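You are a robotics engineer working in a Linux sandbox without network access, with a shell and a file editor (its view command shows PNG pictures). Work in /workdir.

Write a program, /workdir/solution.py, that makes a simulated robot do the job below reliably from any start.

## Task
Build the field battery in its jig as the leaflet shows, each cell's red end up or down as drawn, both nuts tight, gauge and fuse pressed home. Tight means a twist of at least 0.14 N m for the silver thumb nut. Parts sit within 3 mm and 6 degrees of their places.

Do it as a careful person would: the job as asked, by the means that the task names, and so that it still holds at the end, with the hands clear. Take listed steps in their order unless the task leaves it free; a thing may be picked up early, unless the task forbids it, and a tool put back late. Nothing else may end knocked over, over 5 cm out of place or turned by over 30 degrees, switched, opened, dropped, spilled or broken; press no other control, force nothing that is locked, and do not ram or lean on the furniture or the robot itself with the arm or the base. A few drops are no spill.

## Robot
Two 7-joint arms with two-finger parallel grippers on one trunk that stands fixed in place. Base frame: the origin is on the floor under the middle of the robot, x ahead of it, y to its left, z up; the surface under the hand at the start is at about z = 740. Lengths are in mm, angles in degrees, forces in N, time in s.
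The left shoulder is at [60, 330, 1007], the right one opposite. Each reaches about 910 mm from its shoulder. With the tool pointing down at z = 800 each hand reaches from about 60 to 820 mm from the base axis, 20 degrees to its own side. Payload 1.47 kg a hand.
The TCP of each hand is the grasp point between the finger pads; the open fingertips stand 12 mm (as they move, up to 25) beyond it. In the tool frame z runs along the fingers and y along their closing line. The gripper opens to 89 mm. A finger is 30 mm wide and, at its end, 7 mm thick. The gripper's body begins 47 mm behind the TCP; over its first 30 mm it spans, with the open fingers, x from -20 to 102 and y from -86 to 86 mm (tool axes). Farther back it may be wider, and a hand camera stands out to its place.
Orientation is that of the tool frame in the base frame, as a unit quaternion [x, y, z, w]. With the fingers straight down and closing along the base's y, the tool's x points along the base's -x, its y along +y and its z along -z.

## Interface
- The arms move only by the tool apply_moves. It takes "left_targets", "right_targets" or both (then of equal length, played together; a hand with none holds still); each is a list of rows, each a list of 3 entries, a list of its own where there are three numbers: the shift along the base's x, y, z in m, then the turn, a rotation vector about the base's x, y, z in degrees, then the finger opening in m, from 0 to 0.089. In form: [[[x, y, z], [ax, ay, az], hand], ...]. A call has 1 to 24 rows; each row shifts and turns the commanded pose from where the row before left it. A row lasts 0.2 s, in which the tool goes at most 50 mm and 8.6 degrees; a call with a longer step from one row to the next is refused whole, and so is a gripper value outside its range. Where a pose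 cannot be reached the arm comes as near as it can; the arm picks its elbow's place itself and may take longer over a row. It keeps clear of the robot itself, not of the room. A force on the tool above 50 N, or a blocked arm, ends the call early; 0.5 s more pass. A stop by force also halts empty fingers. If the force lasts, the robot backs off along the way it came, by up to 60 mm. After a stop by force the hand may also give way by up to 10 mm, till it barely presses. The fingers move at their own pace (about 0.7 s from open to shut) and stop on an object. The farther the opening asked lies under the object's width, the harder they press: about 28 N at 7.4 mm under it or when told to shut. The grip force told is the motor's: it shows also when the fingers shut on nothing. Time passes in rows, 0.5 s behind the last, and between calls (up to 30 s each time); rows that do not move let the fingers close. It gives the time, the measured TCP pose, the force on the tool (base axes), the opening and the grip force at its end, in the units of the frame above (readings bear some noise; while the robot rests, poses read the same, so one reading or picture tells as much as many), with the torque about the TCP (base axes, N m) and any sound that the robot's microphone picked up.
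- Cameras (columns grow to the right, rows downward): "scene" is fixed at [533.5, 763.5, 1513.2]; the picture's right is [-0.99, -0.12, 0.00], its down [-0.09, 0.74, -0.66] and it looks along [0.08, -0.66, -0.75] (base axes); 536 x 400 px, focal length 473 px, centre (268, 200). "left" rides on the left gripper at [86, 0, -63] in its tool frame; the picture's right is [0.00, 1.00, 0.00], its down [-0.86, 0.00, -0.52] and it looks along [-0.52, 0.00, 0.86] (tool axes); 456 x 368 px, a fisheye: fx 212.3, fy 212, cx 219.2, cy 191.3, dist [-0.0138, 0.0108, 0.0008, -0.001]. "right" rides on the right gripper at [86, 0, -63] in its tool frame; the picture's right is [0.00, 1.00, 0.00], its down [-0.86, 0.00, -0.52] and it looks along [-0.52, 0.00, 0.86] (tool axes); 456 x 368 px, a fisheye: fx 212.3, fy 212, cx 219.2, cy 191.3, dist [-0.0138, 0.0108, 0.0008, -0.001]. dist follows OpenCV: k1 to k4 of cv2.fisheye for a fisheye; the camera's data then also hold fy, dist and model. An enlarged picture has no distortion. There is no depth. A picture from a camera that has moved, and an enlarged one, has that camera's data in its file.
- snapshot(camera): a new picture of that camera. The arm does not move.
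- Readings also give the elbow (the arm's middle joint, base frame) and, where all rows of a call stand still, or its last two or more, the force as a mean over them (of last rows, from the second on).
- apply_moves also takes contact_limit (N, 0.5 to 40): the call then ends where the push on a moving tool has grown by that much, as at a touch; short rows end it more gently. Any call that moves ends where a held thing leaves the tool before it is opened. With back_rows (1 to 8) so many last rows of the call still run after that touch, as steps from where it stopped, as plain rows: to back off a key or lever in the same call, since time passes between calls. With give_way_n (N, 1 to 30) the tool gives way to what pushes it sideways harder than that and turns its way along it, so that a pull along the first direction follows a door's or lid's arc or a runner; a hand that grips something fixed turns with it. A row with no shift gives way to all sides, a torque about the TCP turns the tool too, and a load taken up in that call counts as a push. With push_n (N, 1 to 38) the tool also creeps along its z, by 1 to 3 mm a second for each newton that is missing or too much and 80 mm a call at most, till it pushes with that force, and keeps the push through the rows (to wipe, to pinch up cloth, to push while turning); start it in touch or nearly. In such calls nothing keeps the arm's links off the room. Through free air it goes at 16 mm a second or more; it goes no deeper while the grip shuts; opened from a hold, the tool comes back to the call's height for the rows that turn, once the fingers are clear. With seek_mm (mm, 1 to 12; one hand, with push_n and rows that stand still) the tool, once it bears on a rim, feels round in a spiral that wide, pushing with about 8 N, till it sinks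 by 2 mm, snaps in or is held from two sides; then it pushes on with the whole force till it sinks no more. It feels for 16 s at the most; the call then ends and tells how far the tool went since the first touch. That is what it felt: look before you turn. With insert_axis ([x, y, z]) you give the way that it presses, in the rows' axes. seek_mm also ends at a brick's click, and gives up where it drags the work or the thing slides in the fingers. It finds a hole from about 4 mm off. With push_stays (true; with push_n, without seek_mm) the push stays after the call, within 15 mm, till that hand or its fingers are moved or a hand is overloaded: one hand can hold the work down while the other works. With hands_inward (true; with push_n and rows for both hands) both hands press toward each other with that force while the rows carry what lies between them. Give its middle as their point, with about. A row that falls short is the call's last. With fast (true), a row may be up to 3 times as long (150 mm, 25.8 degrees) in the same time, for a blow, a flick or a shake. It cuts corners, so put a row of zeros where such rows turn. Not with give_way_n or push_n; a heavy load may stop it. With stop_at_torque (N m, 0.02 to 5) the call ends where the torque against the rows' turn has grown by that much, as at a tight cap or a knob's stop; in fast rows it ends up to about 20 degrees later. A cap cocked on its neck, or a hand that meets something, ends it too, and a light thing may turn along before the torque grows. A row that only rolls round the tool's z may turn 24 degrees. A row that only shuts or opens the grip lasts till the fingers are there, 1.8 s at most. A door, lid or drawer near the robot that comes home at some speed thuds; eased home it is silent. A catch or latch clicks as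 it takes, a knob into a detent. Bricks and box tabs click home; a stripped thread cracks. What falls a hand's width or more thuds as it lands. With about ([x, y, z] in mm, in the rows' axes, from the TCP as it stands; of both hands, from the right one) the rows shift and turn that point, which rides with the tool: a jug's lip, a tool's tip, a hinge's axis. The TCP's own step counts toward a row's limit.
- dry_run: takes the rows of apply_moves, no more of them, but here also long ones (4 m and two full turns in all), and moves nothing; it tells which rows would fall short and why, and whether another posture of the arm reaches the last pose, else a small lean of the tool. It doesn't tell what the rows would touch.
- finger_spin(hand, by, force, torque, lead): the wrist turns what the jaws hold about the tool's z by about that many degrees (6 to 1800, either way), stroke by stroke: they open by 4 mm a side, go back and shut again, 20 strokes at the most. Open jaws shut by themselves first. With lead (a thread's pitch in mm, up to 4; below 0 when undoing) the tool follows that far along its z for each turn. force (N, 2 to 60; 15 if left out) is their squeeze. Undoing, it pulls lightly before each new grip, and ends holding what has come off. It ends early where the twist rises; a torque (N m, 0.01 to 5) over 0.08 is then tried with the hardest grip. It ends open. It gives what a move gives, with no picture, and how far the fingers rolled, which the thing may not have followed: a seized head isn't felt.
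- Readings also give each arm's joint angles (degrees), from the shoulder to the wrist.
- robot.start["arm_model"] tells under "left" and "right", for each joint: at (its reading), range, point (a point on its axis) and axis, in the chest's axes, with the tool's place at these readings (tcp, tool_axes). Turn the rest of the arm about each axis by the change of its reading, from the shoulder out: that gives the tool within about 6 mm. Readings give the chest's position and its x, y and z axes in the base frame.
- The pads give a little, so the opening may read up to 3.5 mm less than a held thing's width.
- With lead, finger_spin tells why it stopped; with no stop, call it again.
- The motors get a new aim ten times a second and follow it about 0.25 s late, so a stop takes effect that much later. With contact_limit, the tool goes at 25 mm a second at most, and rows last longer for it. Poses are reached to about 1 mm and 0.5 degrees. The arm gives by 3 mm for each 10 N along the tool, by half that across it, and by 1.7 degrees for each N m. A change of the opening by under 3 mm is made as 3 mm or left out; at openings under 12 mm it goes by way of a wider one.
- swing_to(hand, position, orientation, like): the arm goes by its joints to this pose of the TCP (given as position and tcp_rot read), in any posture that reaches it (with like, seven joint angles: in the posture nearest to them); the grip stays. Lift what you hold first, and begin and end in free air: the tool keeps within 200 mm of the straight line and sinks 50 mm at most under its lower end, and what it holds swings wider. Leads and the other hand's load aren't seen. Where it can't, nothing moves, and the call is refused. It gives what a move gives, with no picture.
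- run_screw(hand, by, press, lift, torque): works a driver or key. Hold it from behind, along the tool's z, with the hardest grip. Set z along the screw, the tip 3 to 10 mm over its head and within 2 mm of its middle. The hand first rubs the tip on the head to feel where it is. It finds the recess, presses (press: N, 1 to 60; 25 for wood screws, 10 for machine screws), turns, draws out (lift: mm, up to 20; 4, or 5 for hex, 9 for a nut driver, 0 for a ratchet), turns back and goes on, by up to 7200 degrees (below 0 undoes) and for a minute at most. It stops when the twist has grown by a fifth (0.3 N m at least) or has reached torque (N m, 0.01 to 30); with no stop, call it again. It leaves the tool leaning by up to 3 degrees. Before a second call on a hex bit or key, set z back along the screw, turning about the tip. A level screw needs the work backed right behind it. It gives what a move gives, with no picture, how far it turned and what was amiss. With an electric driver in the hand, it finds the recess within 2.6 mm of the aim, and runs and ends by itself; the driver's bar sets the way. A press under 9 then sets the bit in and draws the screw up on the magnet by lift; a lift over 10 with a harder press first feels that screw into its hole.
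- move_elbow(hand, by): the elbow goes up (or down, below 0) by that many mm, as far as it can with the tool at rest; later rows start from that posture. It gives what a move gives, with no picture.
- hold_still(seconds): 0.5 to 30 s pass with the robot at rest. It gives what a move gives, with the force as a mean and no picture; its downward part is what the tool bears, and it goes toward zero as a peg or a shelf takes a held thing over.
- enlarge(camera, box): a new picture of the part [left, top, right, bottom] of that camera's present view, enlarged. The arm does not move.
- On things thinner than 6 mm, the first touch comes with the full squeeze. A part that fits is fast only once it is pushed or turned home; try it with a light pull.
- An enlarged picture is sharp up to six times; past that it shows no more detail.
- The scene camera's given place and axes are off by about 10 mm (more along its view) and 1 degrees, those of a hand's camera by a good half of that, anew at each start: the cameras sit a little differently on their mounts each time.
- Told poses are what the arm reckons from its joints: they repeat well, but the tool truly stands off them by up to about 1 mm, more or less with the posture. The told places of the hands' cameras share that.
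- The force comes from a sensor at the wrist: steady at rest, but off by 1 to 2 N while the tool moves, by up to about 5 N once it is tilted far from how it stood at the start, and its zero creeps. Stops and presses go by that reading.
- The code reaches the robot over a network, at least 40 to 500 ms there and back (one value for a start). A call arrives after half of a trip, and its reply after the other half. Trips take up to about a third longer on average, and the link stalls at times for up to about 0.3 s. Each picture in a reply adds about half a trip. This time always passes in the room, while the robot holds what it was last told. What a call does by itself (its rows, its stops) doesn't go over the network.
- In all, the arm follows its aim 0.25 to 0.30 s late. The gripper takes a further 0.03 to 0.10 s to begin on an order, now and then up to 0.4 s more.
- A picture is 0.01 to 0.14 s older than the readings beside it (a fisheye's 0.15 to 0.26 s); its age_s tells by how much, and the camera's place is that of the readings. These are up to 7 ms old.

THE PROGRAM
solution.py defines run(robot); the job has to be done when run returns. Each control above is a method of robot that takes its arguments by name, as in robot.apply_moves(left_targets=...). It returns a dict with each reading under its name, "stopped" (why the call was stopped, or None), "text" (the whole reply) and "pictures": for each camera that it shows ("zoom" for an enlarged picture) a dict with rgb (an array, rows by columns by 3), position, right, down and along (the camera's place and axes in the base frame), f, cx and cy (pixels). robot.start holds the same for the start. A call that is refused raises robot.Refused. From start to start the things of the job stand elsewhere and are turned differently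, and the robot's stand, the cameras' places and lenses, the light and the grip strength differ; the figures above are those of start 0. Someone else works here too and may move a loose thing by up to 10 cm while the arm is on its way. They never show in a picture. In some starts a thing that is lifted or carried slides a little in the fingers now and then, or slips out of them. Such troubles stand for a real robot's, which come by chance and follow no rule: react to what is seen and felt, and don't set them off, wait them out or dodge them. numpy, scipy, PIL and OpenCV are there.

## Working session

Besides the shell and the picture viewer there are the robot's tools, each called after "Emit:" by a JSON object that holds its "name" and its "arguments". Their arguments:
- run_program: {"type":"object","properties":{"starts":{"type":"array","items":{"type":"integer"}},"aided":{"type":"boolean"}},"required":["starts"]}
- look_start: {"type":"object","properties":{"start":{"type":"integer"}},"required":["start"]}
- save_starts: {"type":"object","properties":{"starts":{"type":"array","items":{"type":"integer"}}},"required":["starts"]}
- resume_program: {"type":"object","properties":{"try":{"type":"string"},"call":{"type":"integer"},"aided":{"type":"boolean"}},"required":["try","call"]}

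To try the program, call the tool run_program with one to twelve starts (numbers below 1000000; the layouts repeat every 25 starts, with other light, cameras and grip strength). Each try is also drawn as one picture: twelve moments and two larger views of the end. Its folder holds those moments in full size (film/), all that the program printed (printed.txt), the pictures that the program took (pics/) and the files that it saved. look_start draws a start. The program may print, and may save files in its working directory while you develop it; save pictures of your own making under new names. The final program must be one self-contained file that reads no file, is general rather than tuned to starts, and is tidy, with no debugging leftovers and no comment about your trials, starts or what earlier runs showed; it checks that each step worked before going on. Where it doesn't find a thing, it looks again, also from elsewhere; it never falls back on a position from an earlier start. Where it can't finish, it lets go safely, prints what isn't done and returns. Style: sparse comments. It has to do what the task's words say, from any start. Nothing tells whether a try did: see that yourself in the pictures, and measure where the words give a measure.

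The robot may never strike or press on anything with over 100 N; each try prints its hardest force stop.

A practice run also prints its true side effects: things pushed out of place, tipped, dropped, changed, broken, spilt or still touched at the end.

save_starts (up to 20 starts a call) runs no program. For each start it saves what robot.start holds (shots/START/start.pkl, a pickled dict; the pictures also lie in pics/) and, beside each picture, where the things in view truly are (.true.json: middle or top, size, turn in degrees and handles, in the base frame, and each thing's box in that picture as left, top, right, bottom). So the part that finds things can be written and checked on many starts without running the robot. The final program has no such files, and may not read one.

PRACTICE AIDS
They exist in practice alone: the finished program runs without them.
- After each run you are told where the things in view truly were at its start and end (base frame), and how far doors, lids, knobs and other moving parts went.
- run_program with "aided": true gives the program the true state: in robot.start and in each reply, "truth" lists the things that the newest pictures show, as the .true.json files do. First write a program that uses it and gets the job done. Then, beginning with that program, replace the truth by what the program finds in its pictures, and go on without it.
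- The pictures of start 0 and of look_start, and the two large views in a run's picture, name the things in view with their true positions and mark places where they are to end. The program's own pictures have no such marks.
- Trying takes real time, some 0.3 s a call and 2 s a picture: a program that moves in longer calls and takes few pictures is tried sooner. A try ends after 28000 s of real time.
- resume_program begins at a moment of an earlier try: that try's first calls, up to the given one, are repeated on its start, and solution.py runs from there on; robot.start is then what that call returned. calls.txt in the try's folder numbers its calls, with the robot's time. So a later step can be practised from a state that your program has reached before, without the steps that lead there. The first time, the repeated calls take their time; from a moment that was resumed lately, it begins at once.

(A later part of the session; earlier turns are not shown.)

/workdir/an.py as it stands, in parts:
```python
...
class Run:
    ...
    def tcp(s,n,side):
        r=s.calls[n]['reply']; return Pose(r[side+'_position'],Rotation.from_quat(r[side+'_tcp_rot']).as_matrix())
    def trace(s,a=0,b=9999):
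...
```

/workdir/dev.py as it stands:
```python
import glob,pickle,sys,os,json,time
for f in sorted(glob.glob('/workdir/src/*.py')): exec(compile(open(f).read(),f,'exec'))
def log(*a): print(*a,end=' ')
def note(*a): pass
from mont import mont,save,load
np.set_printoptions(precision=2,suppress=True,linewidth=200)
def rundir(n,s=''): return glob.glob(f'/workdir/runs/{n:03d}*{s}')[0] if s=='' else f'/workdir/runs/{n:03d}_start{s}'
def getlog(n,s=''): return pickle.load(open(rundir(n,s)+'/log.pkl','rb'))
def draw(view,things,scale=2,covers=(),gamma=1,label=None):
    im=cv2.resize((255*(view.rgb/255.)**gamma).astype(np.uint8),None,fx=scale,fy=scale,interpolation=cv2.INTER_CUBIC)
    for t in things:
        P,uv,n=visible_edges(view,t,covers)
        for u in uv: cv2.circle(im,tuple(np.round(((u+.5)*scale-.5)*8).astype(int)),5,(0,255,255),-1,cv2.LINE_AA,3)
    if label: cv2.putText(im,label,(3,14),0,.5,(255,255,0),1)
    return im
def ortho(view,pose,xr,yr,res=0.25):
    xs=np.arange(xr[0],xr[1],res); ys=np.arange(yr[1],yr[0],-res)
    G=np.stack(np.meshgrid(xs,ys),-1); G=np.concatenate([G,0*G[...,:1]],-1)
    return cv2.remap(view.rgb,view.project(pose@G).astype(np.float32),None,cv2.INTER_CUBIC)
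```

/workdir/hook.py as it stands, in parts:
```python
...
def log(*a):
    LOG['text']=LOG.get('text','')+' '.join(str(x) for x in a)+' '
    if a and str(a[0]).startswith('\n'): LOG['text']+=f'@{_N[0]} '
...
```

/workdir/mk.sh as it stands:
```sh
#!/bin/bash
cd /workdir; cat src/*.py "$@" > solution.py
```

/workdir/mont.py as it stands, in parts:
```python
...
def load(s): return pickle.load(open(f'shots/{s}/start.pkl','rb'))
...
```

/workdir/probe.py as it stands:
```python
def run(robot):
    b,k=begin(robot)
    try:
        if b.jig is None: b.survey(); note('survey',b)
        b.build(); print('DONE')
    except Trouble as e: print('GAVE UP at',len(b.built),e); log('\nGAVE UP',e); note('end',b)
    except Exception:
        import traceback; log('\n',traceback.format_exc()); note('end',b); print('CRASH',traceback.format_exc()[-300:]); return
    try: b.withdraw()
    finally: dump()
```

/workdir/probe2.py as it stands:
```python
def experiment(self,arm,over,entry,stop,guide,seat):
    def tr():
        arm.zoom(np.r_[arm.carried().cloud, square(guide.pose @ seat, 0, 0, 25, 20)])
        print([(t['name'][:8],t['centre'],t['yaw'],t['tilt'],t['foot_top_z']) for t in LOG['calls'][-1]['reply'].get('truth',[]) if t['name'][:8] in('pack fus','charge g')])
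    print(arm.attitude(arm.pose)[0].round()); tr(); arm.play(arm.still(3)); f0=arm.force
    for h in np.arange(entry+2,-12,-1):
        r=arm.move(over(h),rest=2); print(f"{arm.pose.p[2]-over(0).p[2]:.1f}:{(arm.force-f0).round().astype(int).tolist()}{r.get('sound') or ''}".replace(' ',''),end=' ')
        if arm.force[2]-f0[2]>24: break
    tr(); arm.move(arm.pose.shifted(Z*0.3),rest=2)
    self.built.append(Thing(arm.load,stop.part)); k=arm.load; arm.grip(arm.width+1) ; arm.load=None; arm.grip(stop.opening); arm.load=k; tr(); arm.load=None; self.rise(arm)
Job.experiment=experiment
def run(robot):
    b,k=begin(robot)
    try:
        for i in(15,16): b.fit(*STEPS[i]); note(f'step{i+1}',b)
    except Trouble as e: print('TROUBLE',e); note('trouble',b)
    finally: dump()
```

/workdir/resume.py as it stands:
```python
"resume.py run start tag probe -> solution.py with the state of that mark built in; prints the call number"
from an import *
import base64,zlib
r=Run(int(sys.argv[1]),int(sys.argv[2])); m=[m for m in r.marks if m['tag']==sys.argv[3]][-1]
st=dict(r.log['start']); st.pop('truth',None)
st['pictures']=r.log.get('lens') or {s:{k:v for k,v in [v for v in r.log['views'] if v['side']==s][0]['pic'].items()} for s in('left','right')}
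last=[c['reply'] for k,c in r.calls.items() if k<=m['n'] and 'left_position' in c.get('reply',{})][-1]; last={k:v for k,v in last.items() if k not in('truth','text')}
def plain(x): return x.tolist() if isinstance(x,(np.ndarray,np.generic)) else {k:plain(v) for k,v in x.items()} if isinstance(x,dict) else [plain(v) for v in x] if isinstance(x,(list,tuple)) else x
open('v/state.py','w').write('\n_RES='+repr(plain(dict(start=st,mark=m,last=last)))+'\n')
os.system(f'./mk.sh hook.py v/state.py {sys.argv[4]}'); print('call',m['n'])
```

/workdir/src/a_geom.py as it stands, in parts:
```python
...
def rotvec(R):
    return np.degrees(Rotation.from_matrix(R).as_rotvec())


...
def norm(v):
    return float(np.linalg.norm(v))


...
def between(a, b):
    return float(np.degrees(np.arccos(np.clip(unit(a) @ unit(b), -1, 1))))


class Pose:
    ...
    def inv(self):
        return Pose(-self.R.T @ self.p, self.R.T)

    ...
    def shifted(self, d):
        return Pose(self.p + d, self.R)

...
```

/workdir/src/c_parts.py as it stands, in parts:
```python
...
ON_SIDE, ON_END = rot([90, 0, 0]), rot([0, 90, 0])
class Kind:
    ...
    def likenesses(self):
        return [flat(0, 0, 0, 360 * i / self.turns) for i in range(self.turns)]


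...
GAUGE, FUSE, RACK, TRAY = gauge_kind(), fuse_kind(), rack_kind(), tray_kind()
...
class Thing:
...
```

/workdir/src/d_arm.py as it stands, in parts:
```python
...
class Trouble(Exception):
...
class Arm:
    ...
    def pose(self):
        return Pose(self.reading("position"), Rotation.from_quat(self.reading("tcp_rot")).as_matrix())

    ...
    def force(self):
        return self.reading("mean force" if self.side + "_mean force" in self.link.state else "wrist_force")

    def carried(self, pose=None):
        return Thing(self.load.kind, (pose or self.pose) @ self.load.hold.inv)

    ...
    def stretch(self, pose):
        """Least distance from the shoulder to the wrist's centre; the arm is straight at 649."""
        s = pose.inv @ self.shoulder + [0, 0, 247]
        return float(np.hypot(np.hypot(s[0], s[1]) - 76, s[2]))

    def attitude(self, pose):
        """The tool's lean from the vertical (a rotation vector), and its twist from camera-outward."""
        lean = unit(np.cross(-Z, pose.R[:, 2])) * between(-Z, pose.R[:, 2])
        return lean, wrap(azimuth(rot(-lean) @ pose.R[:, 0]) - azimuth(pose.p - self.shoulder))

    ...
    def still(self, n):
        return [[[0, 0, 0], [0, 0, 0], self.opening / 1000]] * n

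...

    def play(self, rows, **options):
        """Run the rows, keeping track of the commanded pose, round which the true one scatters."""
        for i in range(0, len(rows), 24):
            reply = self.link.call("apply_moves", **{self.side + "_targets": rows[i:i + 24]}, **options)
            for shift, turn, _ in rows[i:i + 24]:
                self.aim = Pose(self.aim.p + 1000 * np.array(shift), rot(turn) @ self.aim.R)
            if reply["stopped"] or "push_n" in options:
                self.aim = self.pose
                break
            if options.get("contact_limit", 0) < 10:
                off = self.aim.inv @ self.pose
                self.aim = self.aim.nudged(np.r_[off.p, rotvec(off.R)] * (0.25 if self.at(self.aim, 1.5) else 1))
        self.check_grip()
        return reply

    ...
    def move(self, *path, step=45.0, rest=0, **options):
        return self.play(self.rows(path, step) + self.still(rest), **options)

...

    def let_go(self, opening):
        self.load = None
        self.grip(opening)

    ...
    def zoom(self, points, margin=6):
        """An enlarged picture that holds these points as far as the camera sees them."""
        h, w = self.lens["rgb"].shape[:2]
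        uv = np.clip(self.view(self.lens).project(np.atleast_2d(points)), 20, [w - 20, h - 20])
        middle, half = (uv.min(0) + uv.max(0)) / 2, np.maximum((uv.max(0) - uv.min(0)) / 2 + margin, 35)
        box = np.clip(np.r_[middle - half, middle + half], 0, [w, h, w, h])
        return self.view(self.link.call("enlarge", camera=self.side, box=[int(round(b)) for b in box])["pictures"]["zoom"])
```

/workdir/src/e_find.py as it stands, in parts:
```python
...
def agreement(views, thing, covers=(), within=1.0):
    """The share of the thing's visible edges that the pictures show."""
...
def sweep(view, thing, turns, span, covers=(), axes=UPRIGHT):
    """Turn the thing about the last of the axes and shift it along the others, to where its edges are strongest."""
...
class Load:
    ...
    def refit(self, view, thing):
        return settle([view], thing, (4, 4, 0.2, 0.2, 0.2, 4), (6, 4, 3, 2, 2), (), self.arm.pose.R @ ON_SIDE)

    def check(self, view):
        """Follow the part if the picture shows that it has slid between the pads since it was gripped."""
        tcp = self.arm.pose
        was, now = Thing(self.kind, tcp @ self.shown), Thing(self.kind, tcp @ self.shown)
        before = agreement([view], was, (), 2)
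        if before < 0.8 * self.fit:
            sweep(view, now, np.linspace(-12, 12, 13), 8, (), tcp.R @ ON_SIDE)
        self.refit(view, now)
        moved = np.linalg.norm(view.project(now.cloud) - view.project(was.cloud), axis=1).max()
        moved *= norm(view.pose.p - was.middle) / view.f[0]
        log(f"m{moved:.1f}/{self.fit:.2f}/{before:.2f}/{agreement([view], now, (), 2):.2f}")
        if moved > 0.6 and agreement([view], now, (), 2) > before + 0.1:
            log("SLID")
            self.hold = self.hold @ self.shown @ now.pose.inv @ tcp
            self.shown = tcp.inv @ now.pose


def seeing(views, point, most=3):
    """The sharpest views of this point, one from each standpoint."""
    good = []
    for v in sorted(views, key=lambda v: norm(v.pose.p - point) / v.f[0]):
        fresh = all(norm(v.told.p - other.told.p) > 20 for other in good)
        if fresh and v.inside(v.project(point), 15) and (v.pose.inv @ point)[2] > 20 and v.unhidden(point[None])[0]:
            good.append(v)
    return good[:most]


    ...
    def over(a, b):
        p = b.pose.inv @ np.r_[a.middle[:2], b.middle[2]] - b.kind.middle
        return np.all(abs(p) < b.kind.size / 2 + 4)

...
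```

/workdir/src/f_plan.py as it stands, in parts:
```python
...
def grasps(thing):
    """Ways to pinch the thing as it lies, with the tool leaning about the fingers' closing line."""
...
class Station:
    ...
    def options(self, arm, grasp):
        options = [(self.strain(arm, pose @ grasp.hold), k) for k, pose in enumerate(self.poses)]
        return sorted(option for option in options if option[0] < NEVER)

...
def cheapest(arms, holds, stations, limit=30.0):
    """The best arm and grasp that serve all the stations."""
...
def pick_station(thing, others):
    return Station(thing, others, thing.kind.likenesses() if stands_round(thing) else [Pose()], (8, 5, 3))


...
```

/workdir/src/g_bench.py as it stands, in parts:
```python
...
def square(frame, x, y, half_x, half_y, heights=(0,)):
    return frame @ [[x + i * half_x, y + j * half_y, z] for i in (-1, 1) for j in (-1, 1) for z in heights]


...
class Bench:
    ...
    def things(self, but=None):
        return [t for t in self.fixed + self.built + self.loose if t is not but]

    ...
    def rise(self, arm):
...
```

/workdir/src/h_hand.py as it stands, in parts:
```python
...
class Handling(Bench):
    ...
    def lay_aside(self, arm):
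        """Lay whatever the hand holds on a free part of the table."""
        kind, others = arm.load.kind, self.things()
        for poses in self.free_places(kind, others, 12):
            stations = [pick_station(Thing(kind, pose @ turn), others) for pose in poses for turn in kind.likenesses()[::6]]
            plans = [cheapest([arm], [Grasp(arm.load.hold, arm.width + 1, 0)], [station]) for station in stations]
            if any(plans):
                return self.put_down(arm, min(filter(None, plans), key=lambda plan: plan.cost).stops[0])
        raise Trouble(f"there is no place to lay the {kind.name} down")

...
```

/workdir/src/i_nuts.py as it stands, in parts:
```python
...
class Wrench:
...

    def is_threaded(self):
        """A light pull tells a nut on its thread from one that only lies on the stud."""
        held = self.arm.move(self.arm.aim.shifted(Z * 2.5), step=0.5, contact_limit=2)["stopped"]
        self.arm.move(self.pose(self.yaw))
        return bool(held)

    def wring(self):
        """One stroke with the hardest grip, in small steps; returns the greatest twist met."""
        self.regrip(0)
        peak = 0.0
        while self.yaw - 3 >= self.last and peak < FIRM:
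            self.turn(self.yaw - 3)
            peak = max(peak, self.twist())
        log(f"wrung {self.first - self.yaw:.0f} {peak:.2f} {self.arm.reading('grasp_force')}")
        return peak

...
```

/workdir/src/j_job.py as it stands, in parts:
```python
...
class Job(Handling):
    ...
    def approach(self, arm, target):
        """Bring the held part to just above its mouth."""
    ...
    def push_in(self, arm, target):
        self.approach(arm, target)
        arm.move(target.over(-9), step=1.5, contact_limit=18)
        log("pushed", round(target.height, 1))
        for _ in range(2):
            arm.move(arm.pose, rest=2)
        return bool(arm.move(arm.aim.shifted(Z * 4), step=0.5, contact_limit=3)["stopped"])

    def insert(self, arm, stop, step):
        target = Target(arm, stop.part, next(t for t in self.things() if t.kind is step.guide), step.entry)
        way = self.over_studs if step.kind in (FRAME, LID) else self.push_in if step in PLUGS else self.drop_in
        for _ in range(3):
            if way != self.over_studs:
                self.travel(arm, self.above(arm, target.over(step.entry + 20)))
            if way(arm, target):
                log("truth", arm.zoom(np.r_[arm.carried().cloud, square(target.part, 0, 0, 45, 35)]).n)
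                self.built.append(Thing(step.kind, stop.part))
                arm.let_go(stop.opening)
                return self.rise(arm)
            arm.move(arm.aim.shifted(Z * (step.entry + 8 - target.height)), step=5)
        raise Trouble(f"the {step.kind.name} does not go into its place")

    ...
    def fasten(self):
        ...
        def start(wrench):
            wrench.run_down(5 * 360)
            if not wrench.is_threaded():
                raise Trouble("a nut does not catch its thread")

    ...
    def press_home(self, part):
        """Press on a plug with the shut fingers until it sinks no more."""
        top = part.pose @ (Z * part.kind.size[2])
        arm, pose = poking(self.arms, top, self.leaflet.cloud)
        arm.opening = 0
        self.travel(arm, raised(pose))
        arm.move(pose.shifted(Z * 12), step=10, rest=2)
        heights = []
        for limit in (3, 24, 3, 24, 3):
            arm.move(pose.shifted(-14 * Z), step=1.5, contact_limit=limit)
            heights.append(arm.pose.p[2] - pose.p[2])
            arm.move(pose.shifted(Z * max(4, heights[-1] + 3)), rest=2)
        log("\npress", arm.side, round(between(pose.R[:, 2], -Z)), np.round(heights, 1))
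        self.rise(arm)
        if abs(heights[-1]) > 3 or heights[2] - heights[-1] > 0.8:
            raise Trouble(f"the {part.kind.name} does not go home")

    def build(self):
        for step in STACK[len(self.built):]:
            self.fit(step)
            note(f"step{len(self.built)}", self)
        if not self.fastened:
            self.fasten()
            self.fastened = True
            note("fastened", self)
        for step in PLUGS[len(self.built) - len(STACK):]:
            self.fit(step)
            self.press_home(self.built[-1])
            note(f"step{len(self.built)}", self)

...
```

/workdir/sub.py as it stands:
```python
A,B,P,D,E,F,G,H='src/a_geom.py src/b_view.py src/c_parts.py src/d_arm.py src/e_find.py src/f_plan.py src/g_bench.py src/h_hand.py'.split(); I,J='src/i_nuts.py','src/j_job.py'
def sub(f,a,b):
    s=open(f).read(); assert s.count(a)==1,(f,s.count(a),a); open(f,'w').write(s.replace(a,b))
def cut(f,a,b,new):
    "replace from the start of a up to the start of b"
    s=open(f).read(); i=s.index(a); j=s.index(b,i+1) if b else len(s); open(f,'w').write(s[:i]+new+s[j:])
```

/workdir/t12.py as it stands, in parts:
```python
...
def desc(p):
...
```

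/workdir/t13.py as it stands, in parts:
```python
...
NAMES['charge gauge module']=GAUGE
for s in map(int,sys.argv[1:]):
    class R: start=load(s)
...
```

```bash
cd /workdir && python - <<'E'
from sub import *
sub('t13.py',"for s in map","JT={**{0:(707,79),3:(707,-21),5:(707,-21),9:(707,-21),10:(707,-21),13:(707,-21),14:(707,-21),16:(707,-21),18:(657,-171),24:(707,-21)},**JT}\nfor s in map")
E
export OMP_NUM_THREADS=1; (python t13.py $(seq 0 12) > v/a.txt 2>&1 &  python t13.py $(seq 13 24) > v/b.txt 2>&1; wait); cat v/a.txt v/b.txt
```

```text
0 Wl0/160 Wr5/160 fuse r6.8:t0w134o16>t90w-48o8 Pl10 Pl5 13s/2
1 Wl0/160 Wl0/160 fuse via l5.4:t30w5o16>t30w30o16 fuse l5.2:t0w-59o16>t90w20o8 Pl0 Pl0 14s/3
2 Wl5/110 Wr0/160 fuse r5.4:t0w-63o16>t90w-42o8 Pr10 Pl15 12s/2
3 Wl5/110 Wr0/160 fuse r5.1:t0w-25o16>t90w-42o8 Pr10 Pl15 12s/2
4 Wl5/100 Wr0/160 fuse r7.4:t0w-154o16>t90w-42o8 Pr10 Pl15 13s/2
5 Wl5/110 Wr0/160 fuse via r6.2:t30w18o16>t30w11o16 fuse r5.0:t0w11o16>t90w-42o8 Pr10 Pl15 19s/6
6 Wr0/160 Wr0/160 fuse l6.9:t0w142o16>t90w22o8 Pr0 Pr0 15s/2
7 Wr0/160 Wr0/160 fuse l5.3:t0w58o16>t90w26o8 Pr0 Pr0 13s/2
8 Wl15/110 Wr0/160 fuse r15.3:t10w8o16>t80w-38o8 Pr0 Pr10 13s/3
9 Wl5/110 Wr0/160 fuse r5.0:t0w8o16>t90w-42o8 Pr10 Pl15 12s/2
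10 Wl5/110 Wr0/160 fuse via r5.6:t30w2o16>t30w56o16 fuse l5.1:t0w-54o16>t90w13o8 Pr10 Pl15 17s/4
11 Wr10/110 Wr0/160 fuse r15.5:t10w50o16>t80w-34o8 Pr0 Pr10 13s/3
12 Wr0/160 Wr0/160 fuse r15.5:t10w-54o16>t80w-36o8 Pr0 Pr0 13s/2
13 Wl5/110 Wr0/160 fuse l6.8:t0w-81o16>t90w13o8 Pr10 Pl15 13s/2
14 Wl5/110 Wr0/160 fuse via r4.4:t20w6o16>t20w11o16 fuse l4.9:t0w-10o16>t90w13o8 Pr10 Pl15 15s/3
15 Wl5/110 Wr0/160 fuse r9.5:t0w-90o16>t90w-42o8 Pr10 Pl15 13s/2
16 Wl5/110 Wr0/160 fuse via r2.8:t0w-13o16>t0w56o16 fuse l5.1:t0w-54o16>t90w13o8 Pr10 Pl15 15s/3
17 Wl0/160 Wr0/160 fuse via r3.8:t10w-24o16>t10w55o16 fuse l5.1:t0w-54o16>t90w10o8 Pl10 Pl10 14s/3
18 Wr0/160 Wr0/160 fuse r10.5:t0w86o6>t90w-32o8 Pr0 Pr0 12s/2
19 Wr0/160 Wr0/160 fuse via r4.7:t0w-124o16>t0w10o16 fuse l4.9:t0w-10o16>t90w26o8 Pr0 Pr0 17s/4
20 Wl5/110 Wr0/160 fuse r6.3:t0w-116o16>t90w-42o8 Pr10 Pl15 12s/2
21 cell l5.4:t60w6o16|r3.9:t10w-36o4 Wl5/110 Wr0/160 fuse r5.1:t0w-34o16>t90w-42o8 Pr10 Pl15 12s/2
22 Wr0/160 Wr0/160 fuse r5.4:t0w72o16>t90w-32o8 Pr0 Pr0 12s/2
23 cell l11.9:t20w8o16>t70w20o4 Wl5/110 Wr0/160 !!there is no way to bring a fuse to its place Pr10 Pl15 14s/3
24 Wl5/110 Wr0/160 fuse r5.1:t0w-33o16>t90w-42o8 Pr10 Pl15 13s/2
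```

```bash
cd /workdir && cat >> t13.py <<'E'
    if s==23:
        t=[t for t in b.loose if t.kind is FUSE][0]; print(t.middle,J.inv@t.middle,t.pose.yaw); H=grasps(t); print(len(H))
        for a in b.arms:
            print(a.side,sorted((round(a.stretch(t.pose@g.hold)),round(between((t.pose@g.hold).R[:,2],-Z)),round(a.attitude(t.pose@g.hold)[1])) for g in H)[:30:3])
        print(desc(cheapest(b.arms,H,[pick_station(t,b.things(but=t))])))
E
python t13.py 23
```

```text
23 cell l11.9:t20w8o16>t70w20o4 Wl5/110 Wr0/160 !!there is no way to bring a fuse to its place Pr10 Pl15 15s/3
[ 865. -229.  743.] [168.18 199.86   3.  ] -13.000000000000002
140
right [(568, 70, -21), (584, 70, -20), (631, 30, -20), (654, 20, 160), (671, 20, -20), (686, 10, 160), (695, 50, 70), (697, 40, 70), (702, 30, 70), (704, 70, 70)]
left [(732, 70, 22), (748, 70, 22), (800, 30, -158), (824, 20, 22), (841, 20, -158), (854, 50, -69), (856, 10, 22), (858, 10, 22), (866, 30, -68), (867, 10, 22)]
NONE
```

```bash
cd /workdir && sed 's/b,k=begin(robot)/b,k=begin(robot); b.fastened=False/' probe.py > probe2.py && python resume.py 19 0 tight probe2.py && cat > tx.py <<'E'
"tx.py run [starts] : the logs of a run"
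import sys,glob,pickle
for d in sorted(glob.glob(f'/workdir/runs/{int(sys.argv[1]):03d}_*')):
    if len(sys.argv)>2 and d.split('start')[-1] not in sys.argv[2:]: continue
    L=pickle.load(open(d+'/log.pkl','rb')); print('==',d.split('/')[-1]); print(L.get('text'))
E
```

```text
call 822
```

Emit:
{"name": "resume_program", "arguments": {"try": "019_start0", "call": 822, "aided": true}}

```text
start 0: the program crashed; ended at 2043 s after 253 calls; force stops 0; side effects: pack fuse is still touched; picture: runs/023_start0/film.png
truly, at the start (base frame, mm): lithium cell middle [728.0, 320.0, 772.0], turned -81.0 degrees; lithium cell middle [597.0, 223.0, 772.0], turned -92.0 degrees; lithium cell middle [616.0, 334.0, 778.0], turned -103.0 degrees; lithium cell middle [635.0, 460.0, 772.0], turned 95.0 degrees; lithium cell middle [745.0, 393.0, 772.0], turned 82.0 degrees; lithium cell middle [704.0, 415.0, 772.0], turned 4.0 degrees; lithium cell middle [864.0, 378.0, 772.0], turned 31.0 degrees; lithium cell middle [644.0, 279.0, 778.0], turned -103.0 degrees; orange frame middle [573.0, 91.0, 749.0], turned 88.0 degrees; red contact block middle [580.0, -56.0, 747.0], turned -78.0 degrees; blue contact block middle [560.0, -175.0, 747.0], turned -167.0 degrees; black contact block middle [386.0, -144.0, 747.0], turned 109.0 degrees; pack lid middle [478.0, 65.0, 749.0], turned -104.0 degrees; silver thumb nut middle [657.0, 218.0, 746.0], turned 39.0 degrees; silver thumb nut middle [604.0, 417.0, 746.0], turned -116.0 degrees; pack fuse middle [494.0, -72.0, 743.0], turned -104.0 degrees
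truly, at the end (base frame, mm): lithium cell middle [734.0, 129.0, 780.0], turned -119.0 degrees; lithium cell middle [727.0, 94.0, 780.0], turned -178.0 degrees; lithium cell middle [689.0, 66.0, 780.0], turned 66.0 degrees; lithium cell middle [705.0, 136.0, 780.0], turned 67.0 degrees; lithium cell middle [681.0, 30.0, 780.0], turned -133.0 degrees; lithium cell middle [697.0, 101.0, 780.0], turned -103.0 degrees; orange frame middle [708.0, 80.0, 809.0], turned 77.0 degrees; red contact block middle [720.0, 132.0, 820.0], turned -103.0 degrees; blue contact block middle [708.0, 80.0, 820.0], turned -102.0 degrees; black contact block middle [696.0, 27.0, 820.0], turned 77.0 degrees; pack lid middle [708.0, 79.0, 836.0], turned -103.0 degrees; silver thumb nut middle [689.0, -4.0, 843.0], turned -61.0 degrees; silver thumb nut middle [726.0, 164.0, 843.0], turned 160.0 degrees; pack fuse middle [718.0, 114.0, 919.0], turned 77.0 degrees; charge gauge module middle [703.0, 58.0, 848.0], turned -102.0 degrees; pack base middle [708.0, 80.0, 794.0], turned -103.0 degrees
GAVE UP at 16 there is no place to lay the fuse down
Traceback (most recent call last):
  File "solution.py", line 1869, in run
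    try: b.withdraw()
         ~~~~~~~~~~^^
  File "solution.py", line 1798, in withdraw
    self.lay_aside(arm)
    ~~~~~~~~~~~~~~^^^^^
  File "solution.py", line 1430, in lay_aside
    raise Trouble(f"there is no place to lay the {kind.name} down")
<run_path>.Trouble: there is no place to lay the fuse down
```

```bash
cd /workdir && python tx.py 23
```

```text
== 023_start0

nut left 0 160 @822 s0.75/0.4 s0.71/0.4 ran 15 [-0. -1. -0.] 
nut right 5 160 @837 s0.81/0.5 s0.77/0.5 ran 19 [-0. -0.  0.] 
nut left 0 160 @850 s0.74/0.4 s0.72/0.5 ran 14 [-0. -0. -0.] wrung 18 0.27 28.1 
nut right 5 160 @872 s0.81/0.5 s0.78/0.6 wrung 27 0.20 27.4 
nut left 0 160 @893 s0.70/0.4 s0.71/0.4 wrung 21 0.24 27.7 
pick gauge left 3.0 tilt 10 @912 s0.90/1.0 s0.63/1.0 s0.62/1.0 s0.63/1.0 m0.6/0.91/0.81/0.92 SLID a0.64 m0.1/0.91/0.92/0.94 a0.69 pushed 2.4 m0.1/0.91/0.90/0.92 a0.68 m0.1/0.91/0.94/0.93 a0.75 pushed 3.1 m0.1/0.91/0.91/0.90 a0.67 m0.1/0.91/0.93/0.94 a0.79 pushed 2.6 
TROUBLE the gauge does not go into its place @957 put down m0.2/0.91/0.89/0.90 end -0.4 
pick gauge left 2.1 tilt 10 @965 s0.84/1.0 s0.62/1.0 s0.70/1.0 s0.67/0.0 m0.9/0.82/0.87/0.94 a0.67 m0.9/0.82/0.88/0.94 a0.79 pushed 2.9 m0.9/0.82/0.89/0.90 a0.61 m0.7/0.82/0.87/0.97 SLID a0.71 pushed 3.2 m0.1/0.82/0.89/0.90 a0.65 m0.1/0.82/0.94/0.95 a0.83 pushed 3.1 truth 1010 
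press left 10 [ 0.1 -0.6 -0.8 -0.9 -0.8] @1024 
pick fuse right 6.8 tilt 0 @1025 s0.95/1.0 s0.64/0.8 s0.66/0.8 s0.78/0.8 m0.2/0.87/0.81/0.81 a0.57 m0.3/0.87/0.90/0.90 a0.73 pushed 3.0 m0.4/0.87/0.79/0.79 a0.84 m0.5/0.87/0.94/0.94 a0.80 pushed 4.3 m1.4/0.87/0.50/0.77 SLID a0.83 m0.4/0.87/0.83/0.83 a0.83 pushed 3.6 
TROUBLE the fuse does not go into its place @1073 
GAVE UP there is no place to lay the fuse down @1074 
```

```bash
cd /workdir && python - <<'E'
from an import *
r=Run(23,0); r.trace(925,937); r.trace(1001,1024); r.trace(1040,1050)
for n,c in r.calls.items():
    if c['name']=='enlarge' and 925<n<1073: print(n,[(t['centre'],t['tilt']) for t in c['reply'].get('truth',[]) if t['name'][:8] in('pack fus','charge g') and t['centre'][2]>800],end=';')
print([round(m['wall']) for m in r.marks])
E
```

```text
925 apply l 6 d=-0.1,0.2,108.7 w=0 g=28  > 468.7,-169.7,896.7 F=-0.4,-0.4,-0.3 M=0.08,-0.04,-0.01 w=40.0 g=28.2 
926 apply l 14 d=231.5,227.3,0.2 w=58 g=28  > 700.1,57.5,897.8 F=-0.2,-0.5,0.1 M=0.09,-0.03,0.00 w=40.0 g=28.0 
927 enlarge
928 apply l 4 d=1.0,-0.7,-17.5 w=2 g=28 {'contact_limit': 6} > 700.9,57.1,880.4 F=-0.4,-0.6,0.2 M=0.12,-0.04,0.02 w=40.0 g=27.4 
929 enlarge
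930 apply l 1 d=0.3,0.0,-2.1 w=0 g=28  > 701.8,57.1,878.2 F=-0.5,-0.5,0.1 M=0.11,-0.07,0.01 w=40.0 g=27.4 
931 apply l 13 d=-0.1,0.0,-18.5 w=0 g=28 {'contact_limit': 18} > 702.2,56.4,871.0 F=-6.6,1.7,13.9 M=0.10,0.13,-0.02 w=40.0 g=27.9 
932 apply l 3 d=0.9,-0.8,11.4 w=0 g=28  > 701.8,56.5,871.0 F=-1.6,0.2,0.7 M=0.07,-0.04,0.00 w=40.0 g=27.6 
933 apply l 3 d=-0.3,0.1,0.0 w=0 g=28  > 701.8,56.5,871.0 F=-1.9,0.1,0.3 M=0.08,-0.02,0.01 w=40.0 g=27.9 
934 apply l 9 d=0.0,0.0,4.0 w=0 g=28 {'contact_limit': 3} > 701.7,56.4,874.5 F=-0.3,-0.5,0.3 M=0.10,-0.03,0.01 w=40.0 g=27.8 
935 apply l 2 d=0.0,0.0,8.6 w=0 g=28  > 701.7,56.7,884.2 F=-0.2,-0.3,0.1 M=0.06,-0.02,0.00 w=40.0 g=28.1 
936 apply l 1 d=-0.1,0.2,14.4 w=0 g=28  > 702.2,56.6,898.4 F=-0.2,-0.5,0.2 M=0.09,-0.02,0.01 w=40.0 g=27.0 
937 apply l 6 d=-0.5,0.5,-0.2 w=0 g=28  > 701.1,56.7,897.9 F=-0.4,-0.5,0.1 M=0.09,-0.04,0.01 w=40.0 g=27.9 
1001 apply l 6 d=-0.5,0.3,1.9 w=1 g=28  > 700.6,56.2,898.8 F=0.0,-0.4,0.1 M=0.07,0.00,0.00 w=40.0 g=27.8 
1002 enlarge
1003 apply l 4 d=-0.1,0.7,-20.1 w=1 g=28 {'contact_limit': 6} > 700.4,57.2,878.1 F=-0.3,-0.3,0.2 M=0.05,-0.04,0.01 w=40.0 g=27.2 
1004 enlarge
1005 apply l 1 d=-0.3,-0.2,-1.9 w=0 g=28  > 700.6,57.4,875.9 F=-0.3,-0.5,0.3 M=0.10,-0.03,0.01 w=40.0 g=28.0 
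1006 apply l 13 d=-0.1,-0.1,-18.3 w=0 g=28 {'contact_limit': 18} > 701.2,56.9,870.3 F=-4.8,1.5,14.5 M=0.11,0.05,0.01 w=40.0 g=28.2 
1007 apply l 3 d=1.1,0.1,12.1 w=1 g=28  > 700.9,57.1,867.9 F=-1.2,-1.6,-2.9 M=0.09,-0.07,0.00 w=40.0 g=28.2 
1008 apply l 3 d=0.0,-0.0,0.0 w=0 g=28  > 701.5,57.0,868.2 F=-1.0,-1.1,-4.4 M=0.12,-0.03,0.04 w=40.0 g=27.7 
1009 apply l 9 d=0.0,0.0,4.0 w=0 g=28 {'contact_limit': 3} > 701.9,56.8,868.4 F=-0.9,-0.9,-5.2 M=0.03,-0.04,-0.02 w=40.0 g=28.1 stopped in row 9 (left hand): the force on the tool changed by as much
1010 enlarge
1011 apply l 1 d=0.0,0.0,0.0 w=0 g=48  > 701.9,57.3,868.8 F=-0.4,-0.4,0.3 M=0.08,-0.06,0.01 w=48.0 g=0.1 
1012 apply l 2 d=0.0,0.4,26.5 w=0 g=48  > 701.5,57.5,896.8 F=-0.3,-0.3,0.1 M=0.07,-0.04,0.00 w=48.0 g=0.1 
1013 apply l 7 d=9.5,-3.8,12.0 w=11 g=0  > 710.7,53.6,908.6 F=-0.2,-0.3,0.3 M=0.07,-0.02,0.01 w=0.0 g=22.7 
1014 apply l 4 d=0.1,0.0,-12.9 w=0 g=0  > 710.7,53.6,895.2 F=-0.3,-0.7,0.3 M=0.12,-0.03,0.02 w=0.0 g=22.7 
1015 apply l 18 d=0.1,0.0,-25.8 w=0 g=0 {'contact_limit': 3} > 710.9,53.5,883.9 F=-0.4,-0.5,0.8 M=0.08,-0.04,0.02 w=0.0 g=22.5 stopped in row 12 (left hand): the force on the tool changed by as muc
1016 apply l 3 d=0.1,0.2,3.9 w=0 g=0  > 711.1,54.6,887.6 F=-0.2,-0.2,0.0 M=0.05,-0.03,0.00 w=0.0 g=22.8 
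1017 apply l 12 d=-0.0,-0.2,-17.9 w=0 g=0 {'contact_limit': 24} > 711.8,54.0,883.2 F=-5.8,2.9,16.4 M=0.20,0.27,0.01 w=0.0 g=22.4 
1018 apply l 3 d=0.0,0.0,18.0 w=0 g=0  > 710.7,54.2,887.8 F=-0.5,-0.4,0.2 M=0.09,-0.07,0.01 w=0.0 g=22.8 
1019 apply l 12 d=0.1,-0.1,-18.0 w=0 g=0 {'contact_limit': 3} > 710.9,54.3,883.0 F=-0.6,-0.3,1.3 M=0.09,-0.02,0.01 w=0.0 g=22.6 stopped in row 6 (left hand): the force on the tool changed by as much
1020 apply l 3 d=0.1,-0.6,4.8 w=0 g=0  > 711.0,53.6,887.4 F=-0.3,-0.4,0.5 M=0.08,-0.02,0.01 w=0.0 g=23.2 
1021 apply l 12 d=-0.0,0.0,-17.9 w=0 g=0 {'contact_limit': 24} > 711.4,53.4,882.9 F=-5.9,1.4,14.8 M=0.23,0.24,0.02 w=0.0 g=22.2 
1022 apply l 3 d=0.0,0.0,18.0 w=0 g=0  > 711.5,53.1,887.8 F=-0.4,-0.4,0.1 M=0.07,-0.05,0.01 w=0.0 g=22.5 
1023 apply l 12 d=-0.1,0.1,-18.0 w=0 g=0 {'contact_limit': 3} > 711.4,53.5,883.0 F=-0.4,-0.4,0.9 M=0.09,-0.04,0.01 w=0.0 g=22.0 stopped in row 7 (left hand): the force on the tool changed by as much
1024 apply l 3 d=-0.4,0.2,4.8 w=0 g=0  > 710.4,53.7,887.8 F=-0.3,-0.4,0.2 M=0.08,-0.03,0.01 w=0.0 g=22.8 
1040 apply r 6 d=0.2,-0.3,107.9 w=0 g=7  > 474.7,-68.5,893.8 F=-0.1,-0.2,0.2 M=-0.03,0.02,-0.01 w=19.2 g=27.7 
1041 apply r 24 d=183.8,157.7,28.8 w=161 g=7  > 659.3,90.6,924.6 F=-0.1,-2.8,-0.2 M=0.03,-0.04,0.42 w=19.2 g=27.4 
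1042 apply r 8 d=32.1,27.4,5.0 w=30 g=7  > 690.3,118.0,929.2 F=-0.3,-2.8,-0.3 M=-0.06,-0.02,0.45 w=19.2 g=27.7 
1043 enlarge
1044 apply r 4 d=1.3,-1.0,-50.5 w=0 g=7 {'contact_limit': 6} > 692.0,116.9,878.4 F=-0.5,-2.9,-0.4 M=-0.06,-0.03,0.47 w=19.2 g=28.7 
1045 enlarge
1046 apply r 1 d=0.4,0.8,-1.9 w=1 g=7  > 692.0,117.9,876.9 F=-0.5,-3.0,-0.4 M=-0.06,-0.03,0.48 w=19.2 g=28.0 
1047 apply r 13 d=0.2,-0.0,-19.0 w=0 g=7 {'contact_limit': 18} > 692.8,119.4,870.0 F=-5.8,-4.7,12.7 M=-0.19,-0.21,0.37 w=19.2 g=27.6 
1048 apply r 3 d=0.0,1.6,12.0 w=1 g=7  > 692.6,119.5,870.0 F=-1.5,-3.2,2.1 M=-0.10,-0.06,0.45 w=19.2 g=28.0 
1049 apply r 3 d=-0.1,0.1,0.0 w=0 g=7  > 692.6,119.5,870.0 F=-1.4,-3.2,2.0 M=-0.10,-0.08,0.45 w=19.2 g=27.7 
1050 apply r 9 d=0.0,0.0,4.0 w=0 g=7 {'contact_limit': 3} > 692.6,119.5,873.8 F=-0.9,-2.6,1.1 M=-0.07,-0.05,0.46 w=19.2 g=27.8 
927 [];929 [];938 [];940 [];949 [];951 [];960 [([545.0, -7.0, 878.0], 3)];967 [];969 [];971 [];976 [];980 [];982 [];991 [];993 [];1002 [];1004 [];1010 [];1029 [([703.0, 57.0, 848.0], 0)];1031 [([703.0, 57.0, 848.0], 0)];1033 [([703.0, 57.0, 848.0], 0)];1038 [([703.0, 57.0, 848.0], 0)];1043 [([713.0, 114.0, 910.0], 1), ([703.0, 57.0, 848.0], 0)];1045 [([714.0, 112.0, 859.0], 1), ([703.0, 57.0, 848.0], 0)];1054 [([715.0, 113.0, 909.0], 2), ([703.0, 58.0, 848.0], 0)];1056 [([716.0, 114.0, 860.0], 2), ([703.0, 58.0, 848.0], 0)];1065 [([715.0, 115.0, 908.0], 9), ([703.0, 58.0, 848.0], 0)];1067 [([716.0, 115.0, 860.0], 7), ([703.0, 58.0, 848.0], 0)];[1, 256, 449, 729, 980, 984]
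```

```bash
cd /workdir && python - <<'E'
from sub import *
cut(E,"        tcp = self.arm.pose\n        was, now","def seeing(views",'''        tcp = self.arm.pose
        part = Thing(self.kind, tcp @ self.shown)
        before = agreement([view], part, (), 2)
        log(f"m{before / self.fit:.2f}")
        if before < 0.8 * self.fit:
            self.refit(view, sweep(view, part, np.linspace(-12, 12, 13), 8, (), tcp.R @ ON_SIDE))
            log(f">{agreement([view], part, (), 2) / self.fit:.2f}")
            if agreement([view], part, (), 2) > before + 0.12:
                log("SLID", (tcp.inv @ part.middle - self.shown @ self.kind.middle).round(1), rotvec(tcp.R.T @ part.pose.R @ self.shown.R.T).round())
                self.hold = self.hold @ self.shown @ part.pose.inv @ tcp
                self.shown = tcp.inv @ part.pose


''')
sub(D,"def play(self, rows, **options):","def play(self, rows, loaded=False, **options):")
sub(D,'if options.get("contact_limit", 0) < 10:','if not loaded:')
sub(D,'''    def let_go(self''','''    def bear_down(self, force, deepest):
        """Push straight down with this force, yielding sideways, then ease off; true if the force came."""
        self.play(self.still(3))
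        free, push = self.force, np.zeros(3)
        for _ in range(20):
            if push[2] < force and self.pose.p[2] > deepest:
                self.move(self.aim.shifted([*0.25 * push[:2], -np.clip(0.3 * (force - push[2]), 1, 3)]), rest=3, loaded=True)
                push = self.force - free
                log(f"{self.pose.p[2] - deepest:.1f}:{push[2]:.0f}/{norm(push[:2]):.0f}")
        self.move(self.pose, step=4, rest=2)
        return push[2] >= force

    def is_anchored(self, force):
        """Try what the fingers hold with a light pull."""
        start = self.pose
        self.move(start, rest=2)
        held = self.move(start.shifted(Z * 2.2 * force), step=0.6, contact_limit=force)["stopped"]
        self.move(start)
        return bool(held)

    def let_go(self''')
cut(I,"    def is_threaded(self):","    def wring(self):","")
sub(J,"wrench.is_threaded()","wrench.arm.is_anchored(2)")
cut(J,"        arm.move(target.over(-9), step","    def insert(self","""        arm.bear_down(19, target.over(-4).p[2])
        return target.height < 2.5 and arm.is_anchored(3.5)

""")
cut(J,"        heights = []\n","    def build(self","""        arm.move(pose.shifted(-4 * Z), step=1.5, contact_limit=2)
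        pressed = arm.bear_down(24, pose.p[2] - 6)
        height = arm.pose.p[2] - pose.p[2]
        log("\\npress", arm.side, round(between(pose.R[:, 2], -Z)), round(height, 1))
        self.rise(arm)
        if not pressed or height > 2:
            raise Trouble(f"the {part.kind.name} does not go home")

""")
sub(H,"stations = [pick_station(Thing(kind, pose @ turn), others) for pose in poses for turn in kind.likenesses()[::6]]","stations = [pick_station(Thing(kind, pose.shifted(Z * lift) @ turn), others)\n                        for pose in poses for turn in kind.likenesses()[:2] for lift in (0, 6)]")
E
cat > probe2.py <<'E'
def push_in(self,arm,target):
    def tr():
        arm.zoom(np.r_[arm.carried().cloud, square(target.part, 0, 0, 45, 35)])
    for k,(dx,dy,seek) in enumerate(((0,0,0),(0,.8,0),(0,-.8,0),(.8,0,0),(-.8,0,0),(0,1.6,1),(-1.6,0,1),(0,0,1),(0,0,0))):
        log('\nT',dx,dy,seek)
        self.approach(arm,target); d=self.jig.pose.R@[dx,dy,0]; arm.move(target.over(target.entry+2).shifted(d))
        if seek:
            r=arm.play(arm.still(2), push_n=19, seek_mm=2.5, insert_axis=[0, 0, -1]); log(r['text'].split('\n')[-1][-200:],arm.force); arm.move(arm.pose,rest=2)
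        else: arm.bear_down(19, target.over(-4).p[2])
        log('h',round(target.height,1),(self.jig.pose.R.T@(arm.pose.p-target.over(0).p)).round(1),arm.is_anchored(3.5))
        if k<8:
            arm.move(arm.aim.shifted(Z*25),step=2); log('out',round(target.height),arm.force.round())
    return True
Job.push_in=push_in
E
cat probe.py >> probe2.py;  python resume.py 19 0 tight probe2.py
```

```text
call 822
```

Emit:
{"name": "resume_program", "arguments": {"try": "019_start0", "call": 822, "aided": true}}

```text
start 0: the program ran to its end; ended at 1962 s after 192 calls; force stops 0; side effects: none; picture: runs/024_start0/film.png
truly, at the start (base frame, mm): lithium cell middle [728.0, 320.0, 772.0], turned -81.0 degrees; lithium cell middle [597.0, 223.0, 772.0], turned -92.0 degrees; lithium cell middle [616.0, 334.0, 778.0], turned -103.0 degrees; lithium cell middle [635.0, 460.0, 772.0], turned 95.0 degrees; lithium cell middle [745.0, 393.0, 772.0], turned 82.0 degrees; lithium cell middle [704.0, 415.0, 772.0], turned 4.0 degrees; lithium cell middle [864.0, 378.0, 772.0], turned 31.0 degrees; lithium cell middle [644.0, 279.0, 778.0], turned -103.0 degrees; orange frame middle [573.0, 91.0, 749.0], turned 88.0 degrees; red contact block middle [580.0, -56.0, 747.0], turned -78.0 degrees; blue contact block middle [560.0, -175.0, 747.0], turned -167.0 degrees; black contact block middle [386.0, -144.0, 747.0], turned 109.0 degrees; pack lid middle [478.0, 65.0, 749.0], turned -104.0 degrees; silver thumb nut middle [657.0, 218.0, 746.0], turned 39.0 degrees; silver thumb nut middle [604.0, 417.0, 746.0], turned -116.0 degrees; pack fuse middle [494.0, -72.0, 743.0], turned -104.0 degrees
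truly, at the end (base frame, mm): lithium cell middle [717.0, 51.0, 785.0], turned -127.0 degrees; lithium cell middle [733.0, 121.0, 782.0], turned -119.0 degrees; lithium cell middle [725.0, 86.0, 783.0], turned -178.0 degrees; lithium cell middle [687.0, 58.0, 785.0], turned 66.0 degrees; lithium cell middle [703.0, 128.0, 782.0], turned 67.0 degrees; lithium cell middle [709.0, 16.0, 786.0], turned 96.0 degrees; lithium cell middle [679.0, 23.0, 786.0], turned -133.0 degrees; lithium cell middle [695.0, 93.0, 783.0], turned -103.0 degrees; orange frame middle [706.0, 73.0, 813.0], turned 77.0 degrees; red contact block middle [718.0, 126.0, 821.0], turned -103.0 degrees; blue contact block middle [706.0, 74.0, 823.0], turned -102.0 degrees; black contact block middle [694.0, 21.0, 825.0], turned 77.0 degrees; pack lid middle [706.0, 73.0, 839.0], turned -103.0 degrees; silver thumb nut middle [687.0, -10.0, 849.0], turned -54.0 degrees; silver thumb nut middle [725.0, 158.0, 843.0], turned 162.0 degrees; pack fuse middle [494.0, -72.0, 743.0], turned -104.0 degrees
GAVE UP at 16 the gauge does not go home
```

```bash
cd /workdir && python tx.py 24
```

```text
== 024_start0

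pick gauge left 3.0 tilt 10 @822 s0.80/1.0 s0.67/1.0 s0.63/1.0 s0.70/1.0 
T 0 0 0 @838 m0.92 a0.67 m0.94 a0.77 9.9:2/0 8.6:4/0 8.3:7/1 7.6:10/3 7.5:13/3 7.3:14/1 6.2:15/2 3.5:13/1 3.5:15/1 3.5:17/2 3.4:17/0 3.4:18/0 3.4:19/1 h -0.5 [ 0.3  0.6 -0.5] True out 27 [-0. -0.  0.] 
T 0 0.8 0 @862 m0.92 a0.55 m0.92 a0.57 13.4:3/2 13.3:6/1 13.3:10/3 13.3:13/1 13.3:16/2 13.2:17/3 13.2:18/0 13.1:18/0 13.1:20/1 h 9.2 [-0.3  1.4  9.2] False out 34 [-0. -0. -0.] 
T 0 -0.8 0 @882 m0.76 >1.25 SLID [-2.4  0.5  1.9] [ 0.  1. -0.] a0.54 m1.24 a0.53 11.4:2/0 11.3:6/2 11.3:10/2 11.2:13/2 11.2:14/2 11.2:16/2 11.1:17/1 11.1:18/2 11.1:19/1 11.1:20/0 h 7.2 [-0.2  0.   7.2] False out 32 [-0. -0.  0.] 
T 0.8 0 0 @903 m1.25 a0.55 m1.28 a0.55 11.5:3/1 11.4:7/1 11.3:10/2 11.3:13/4 11.3:14/3 11.2:16/0 11.2:17/0 11.2:18/1 11.2:19/2 h 7.2 [1.3 0.3 7.2] False out 32 [-1. -0.  0.] 
T -0.8 0 0 @923 m1.25 a0.59 m1.25 a0.61 11.3:3/1 11.6:6/2 11.5:10/2 11.4:13/2 11.4:14/2 11.4:16/0 11.4:17/1 11.3:18/2 11.3:19/1 11.3:20/2 h 7.4 [-0.7  0.2  7.4] False out 31 [-0. -0. -0.] 
T 0 1.6 1 @944 m1.27 a0.55 m1.31 a0.58 chest axes: [[1.0, 0.0, 0.0003], [0.0, 1.0, -0.0001], [-0.0003, 0.0001, 1.0]] [-1.92 -0.07  7.96] h 7.5 [-2.5  4.   7.5] False out 33 [-0. -1. -0.] 
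T -1.6 0 1 @955 m1.25 a0.62 m1.28 a0.55 chest axes: [[1.0, 0.0, 0.0001], [0.0, 1.0, 0.0], [-0.0001, 0.0, 1.0]] [-0.51 -0.43  8.04] h 7.2 [0.8 1.  7.2] False out 31 [-0. -0.  0.] 
T 0 0 1 @966 m1.26 a0.49 m1.27 a0.55 chest axes: [[1.0, 0.0, 0.0001], [0.0, 1.0, 0.0], [-0.0001, 0.0, 1.0]] [-0.77 -0.27  8.12] h 7.2 [2.4 2.  7.2] False out 33 [-0. -0.  0.] 
T 0 0 0 @977 m1.28 a0.49 m1.27 a0.54 11.1:3/0 11.1:5/2 11.0:9/1 11.0:12/3 10.9:14/3 10.9:17/4 10.8:17/2 10.8:18/2 10.8:18/1 10.8:20/1 h 6.8 [0.2 0.6 6.8] False truth 998 17.9:3/1 17.6:5/2 16.0:7/3 15.3:10/3 14.9:12/3 0.5:6/2 -0.3:2/1 
press left 10 -6.3 @1012 
GAVE UP the gauge does not go home @1013 
```

```bash
cd /workdir && python - <<'E'
from sub import *
sub(J,"arm.is_anchored(3.5)","arm.is_anchored(2.5)")
sub(D,"Z * 2.2 * force), step=0.6","Z * 2.5 * force), step=0.5")
E
./mk.sh hook.py probe.py && python -c "import ast;ast.parse(open('solution.py').read())" && git add -A src *.py *.sh >/dev/null 2>&1 && git commit -qm wip
```

```text
(no output)
```

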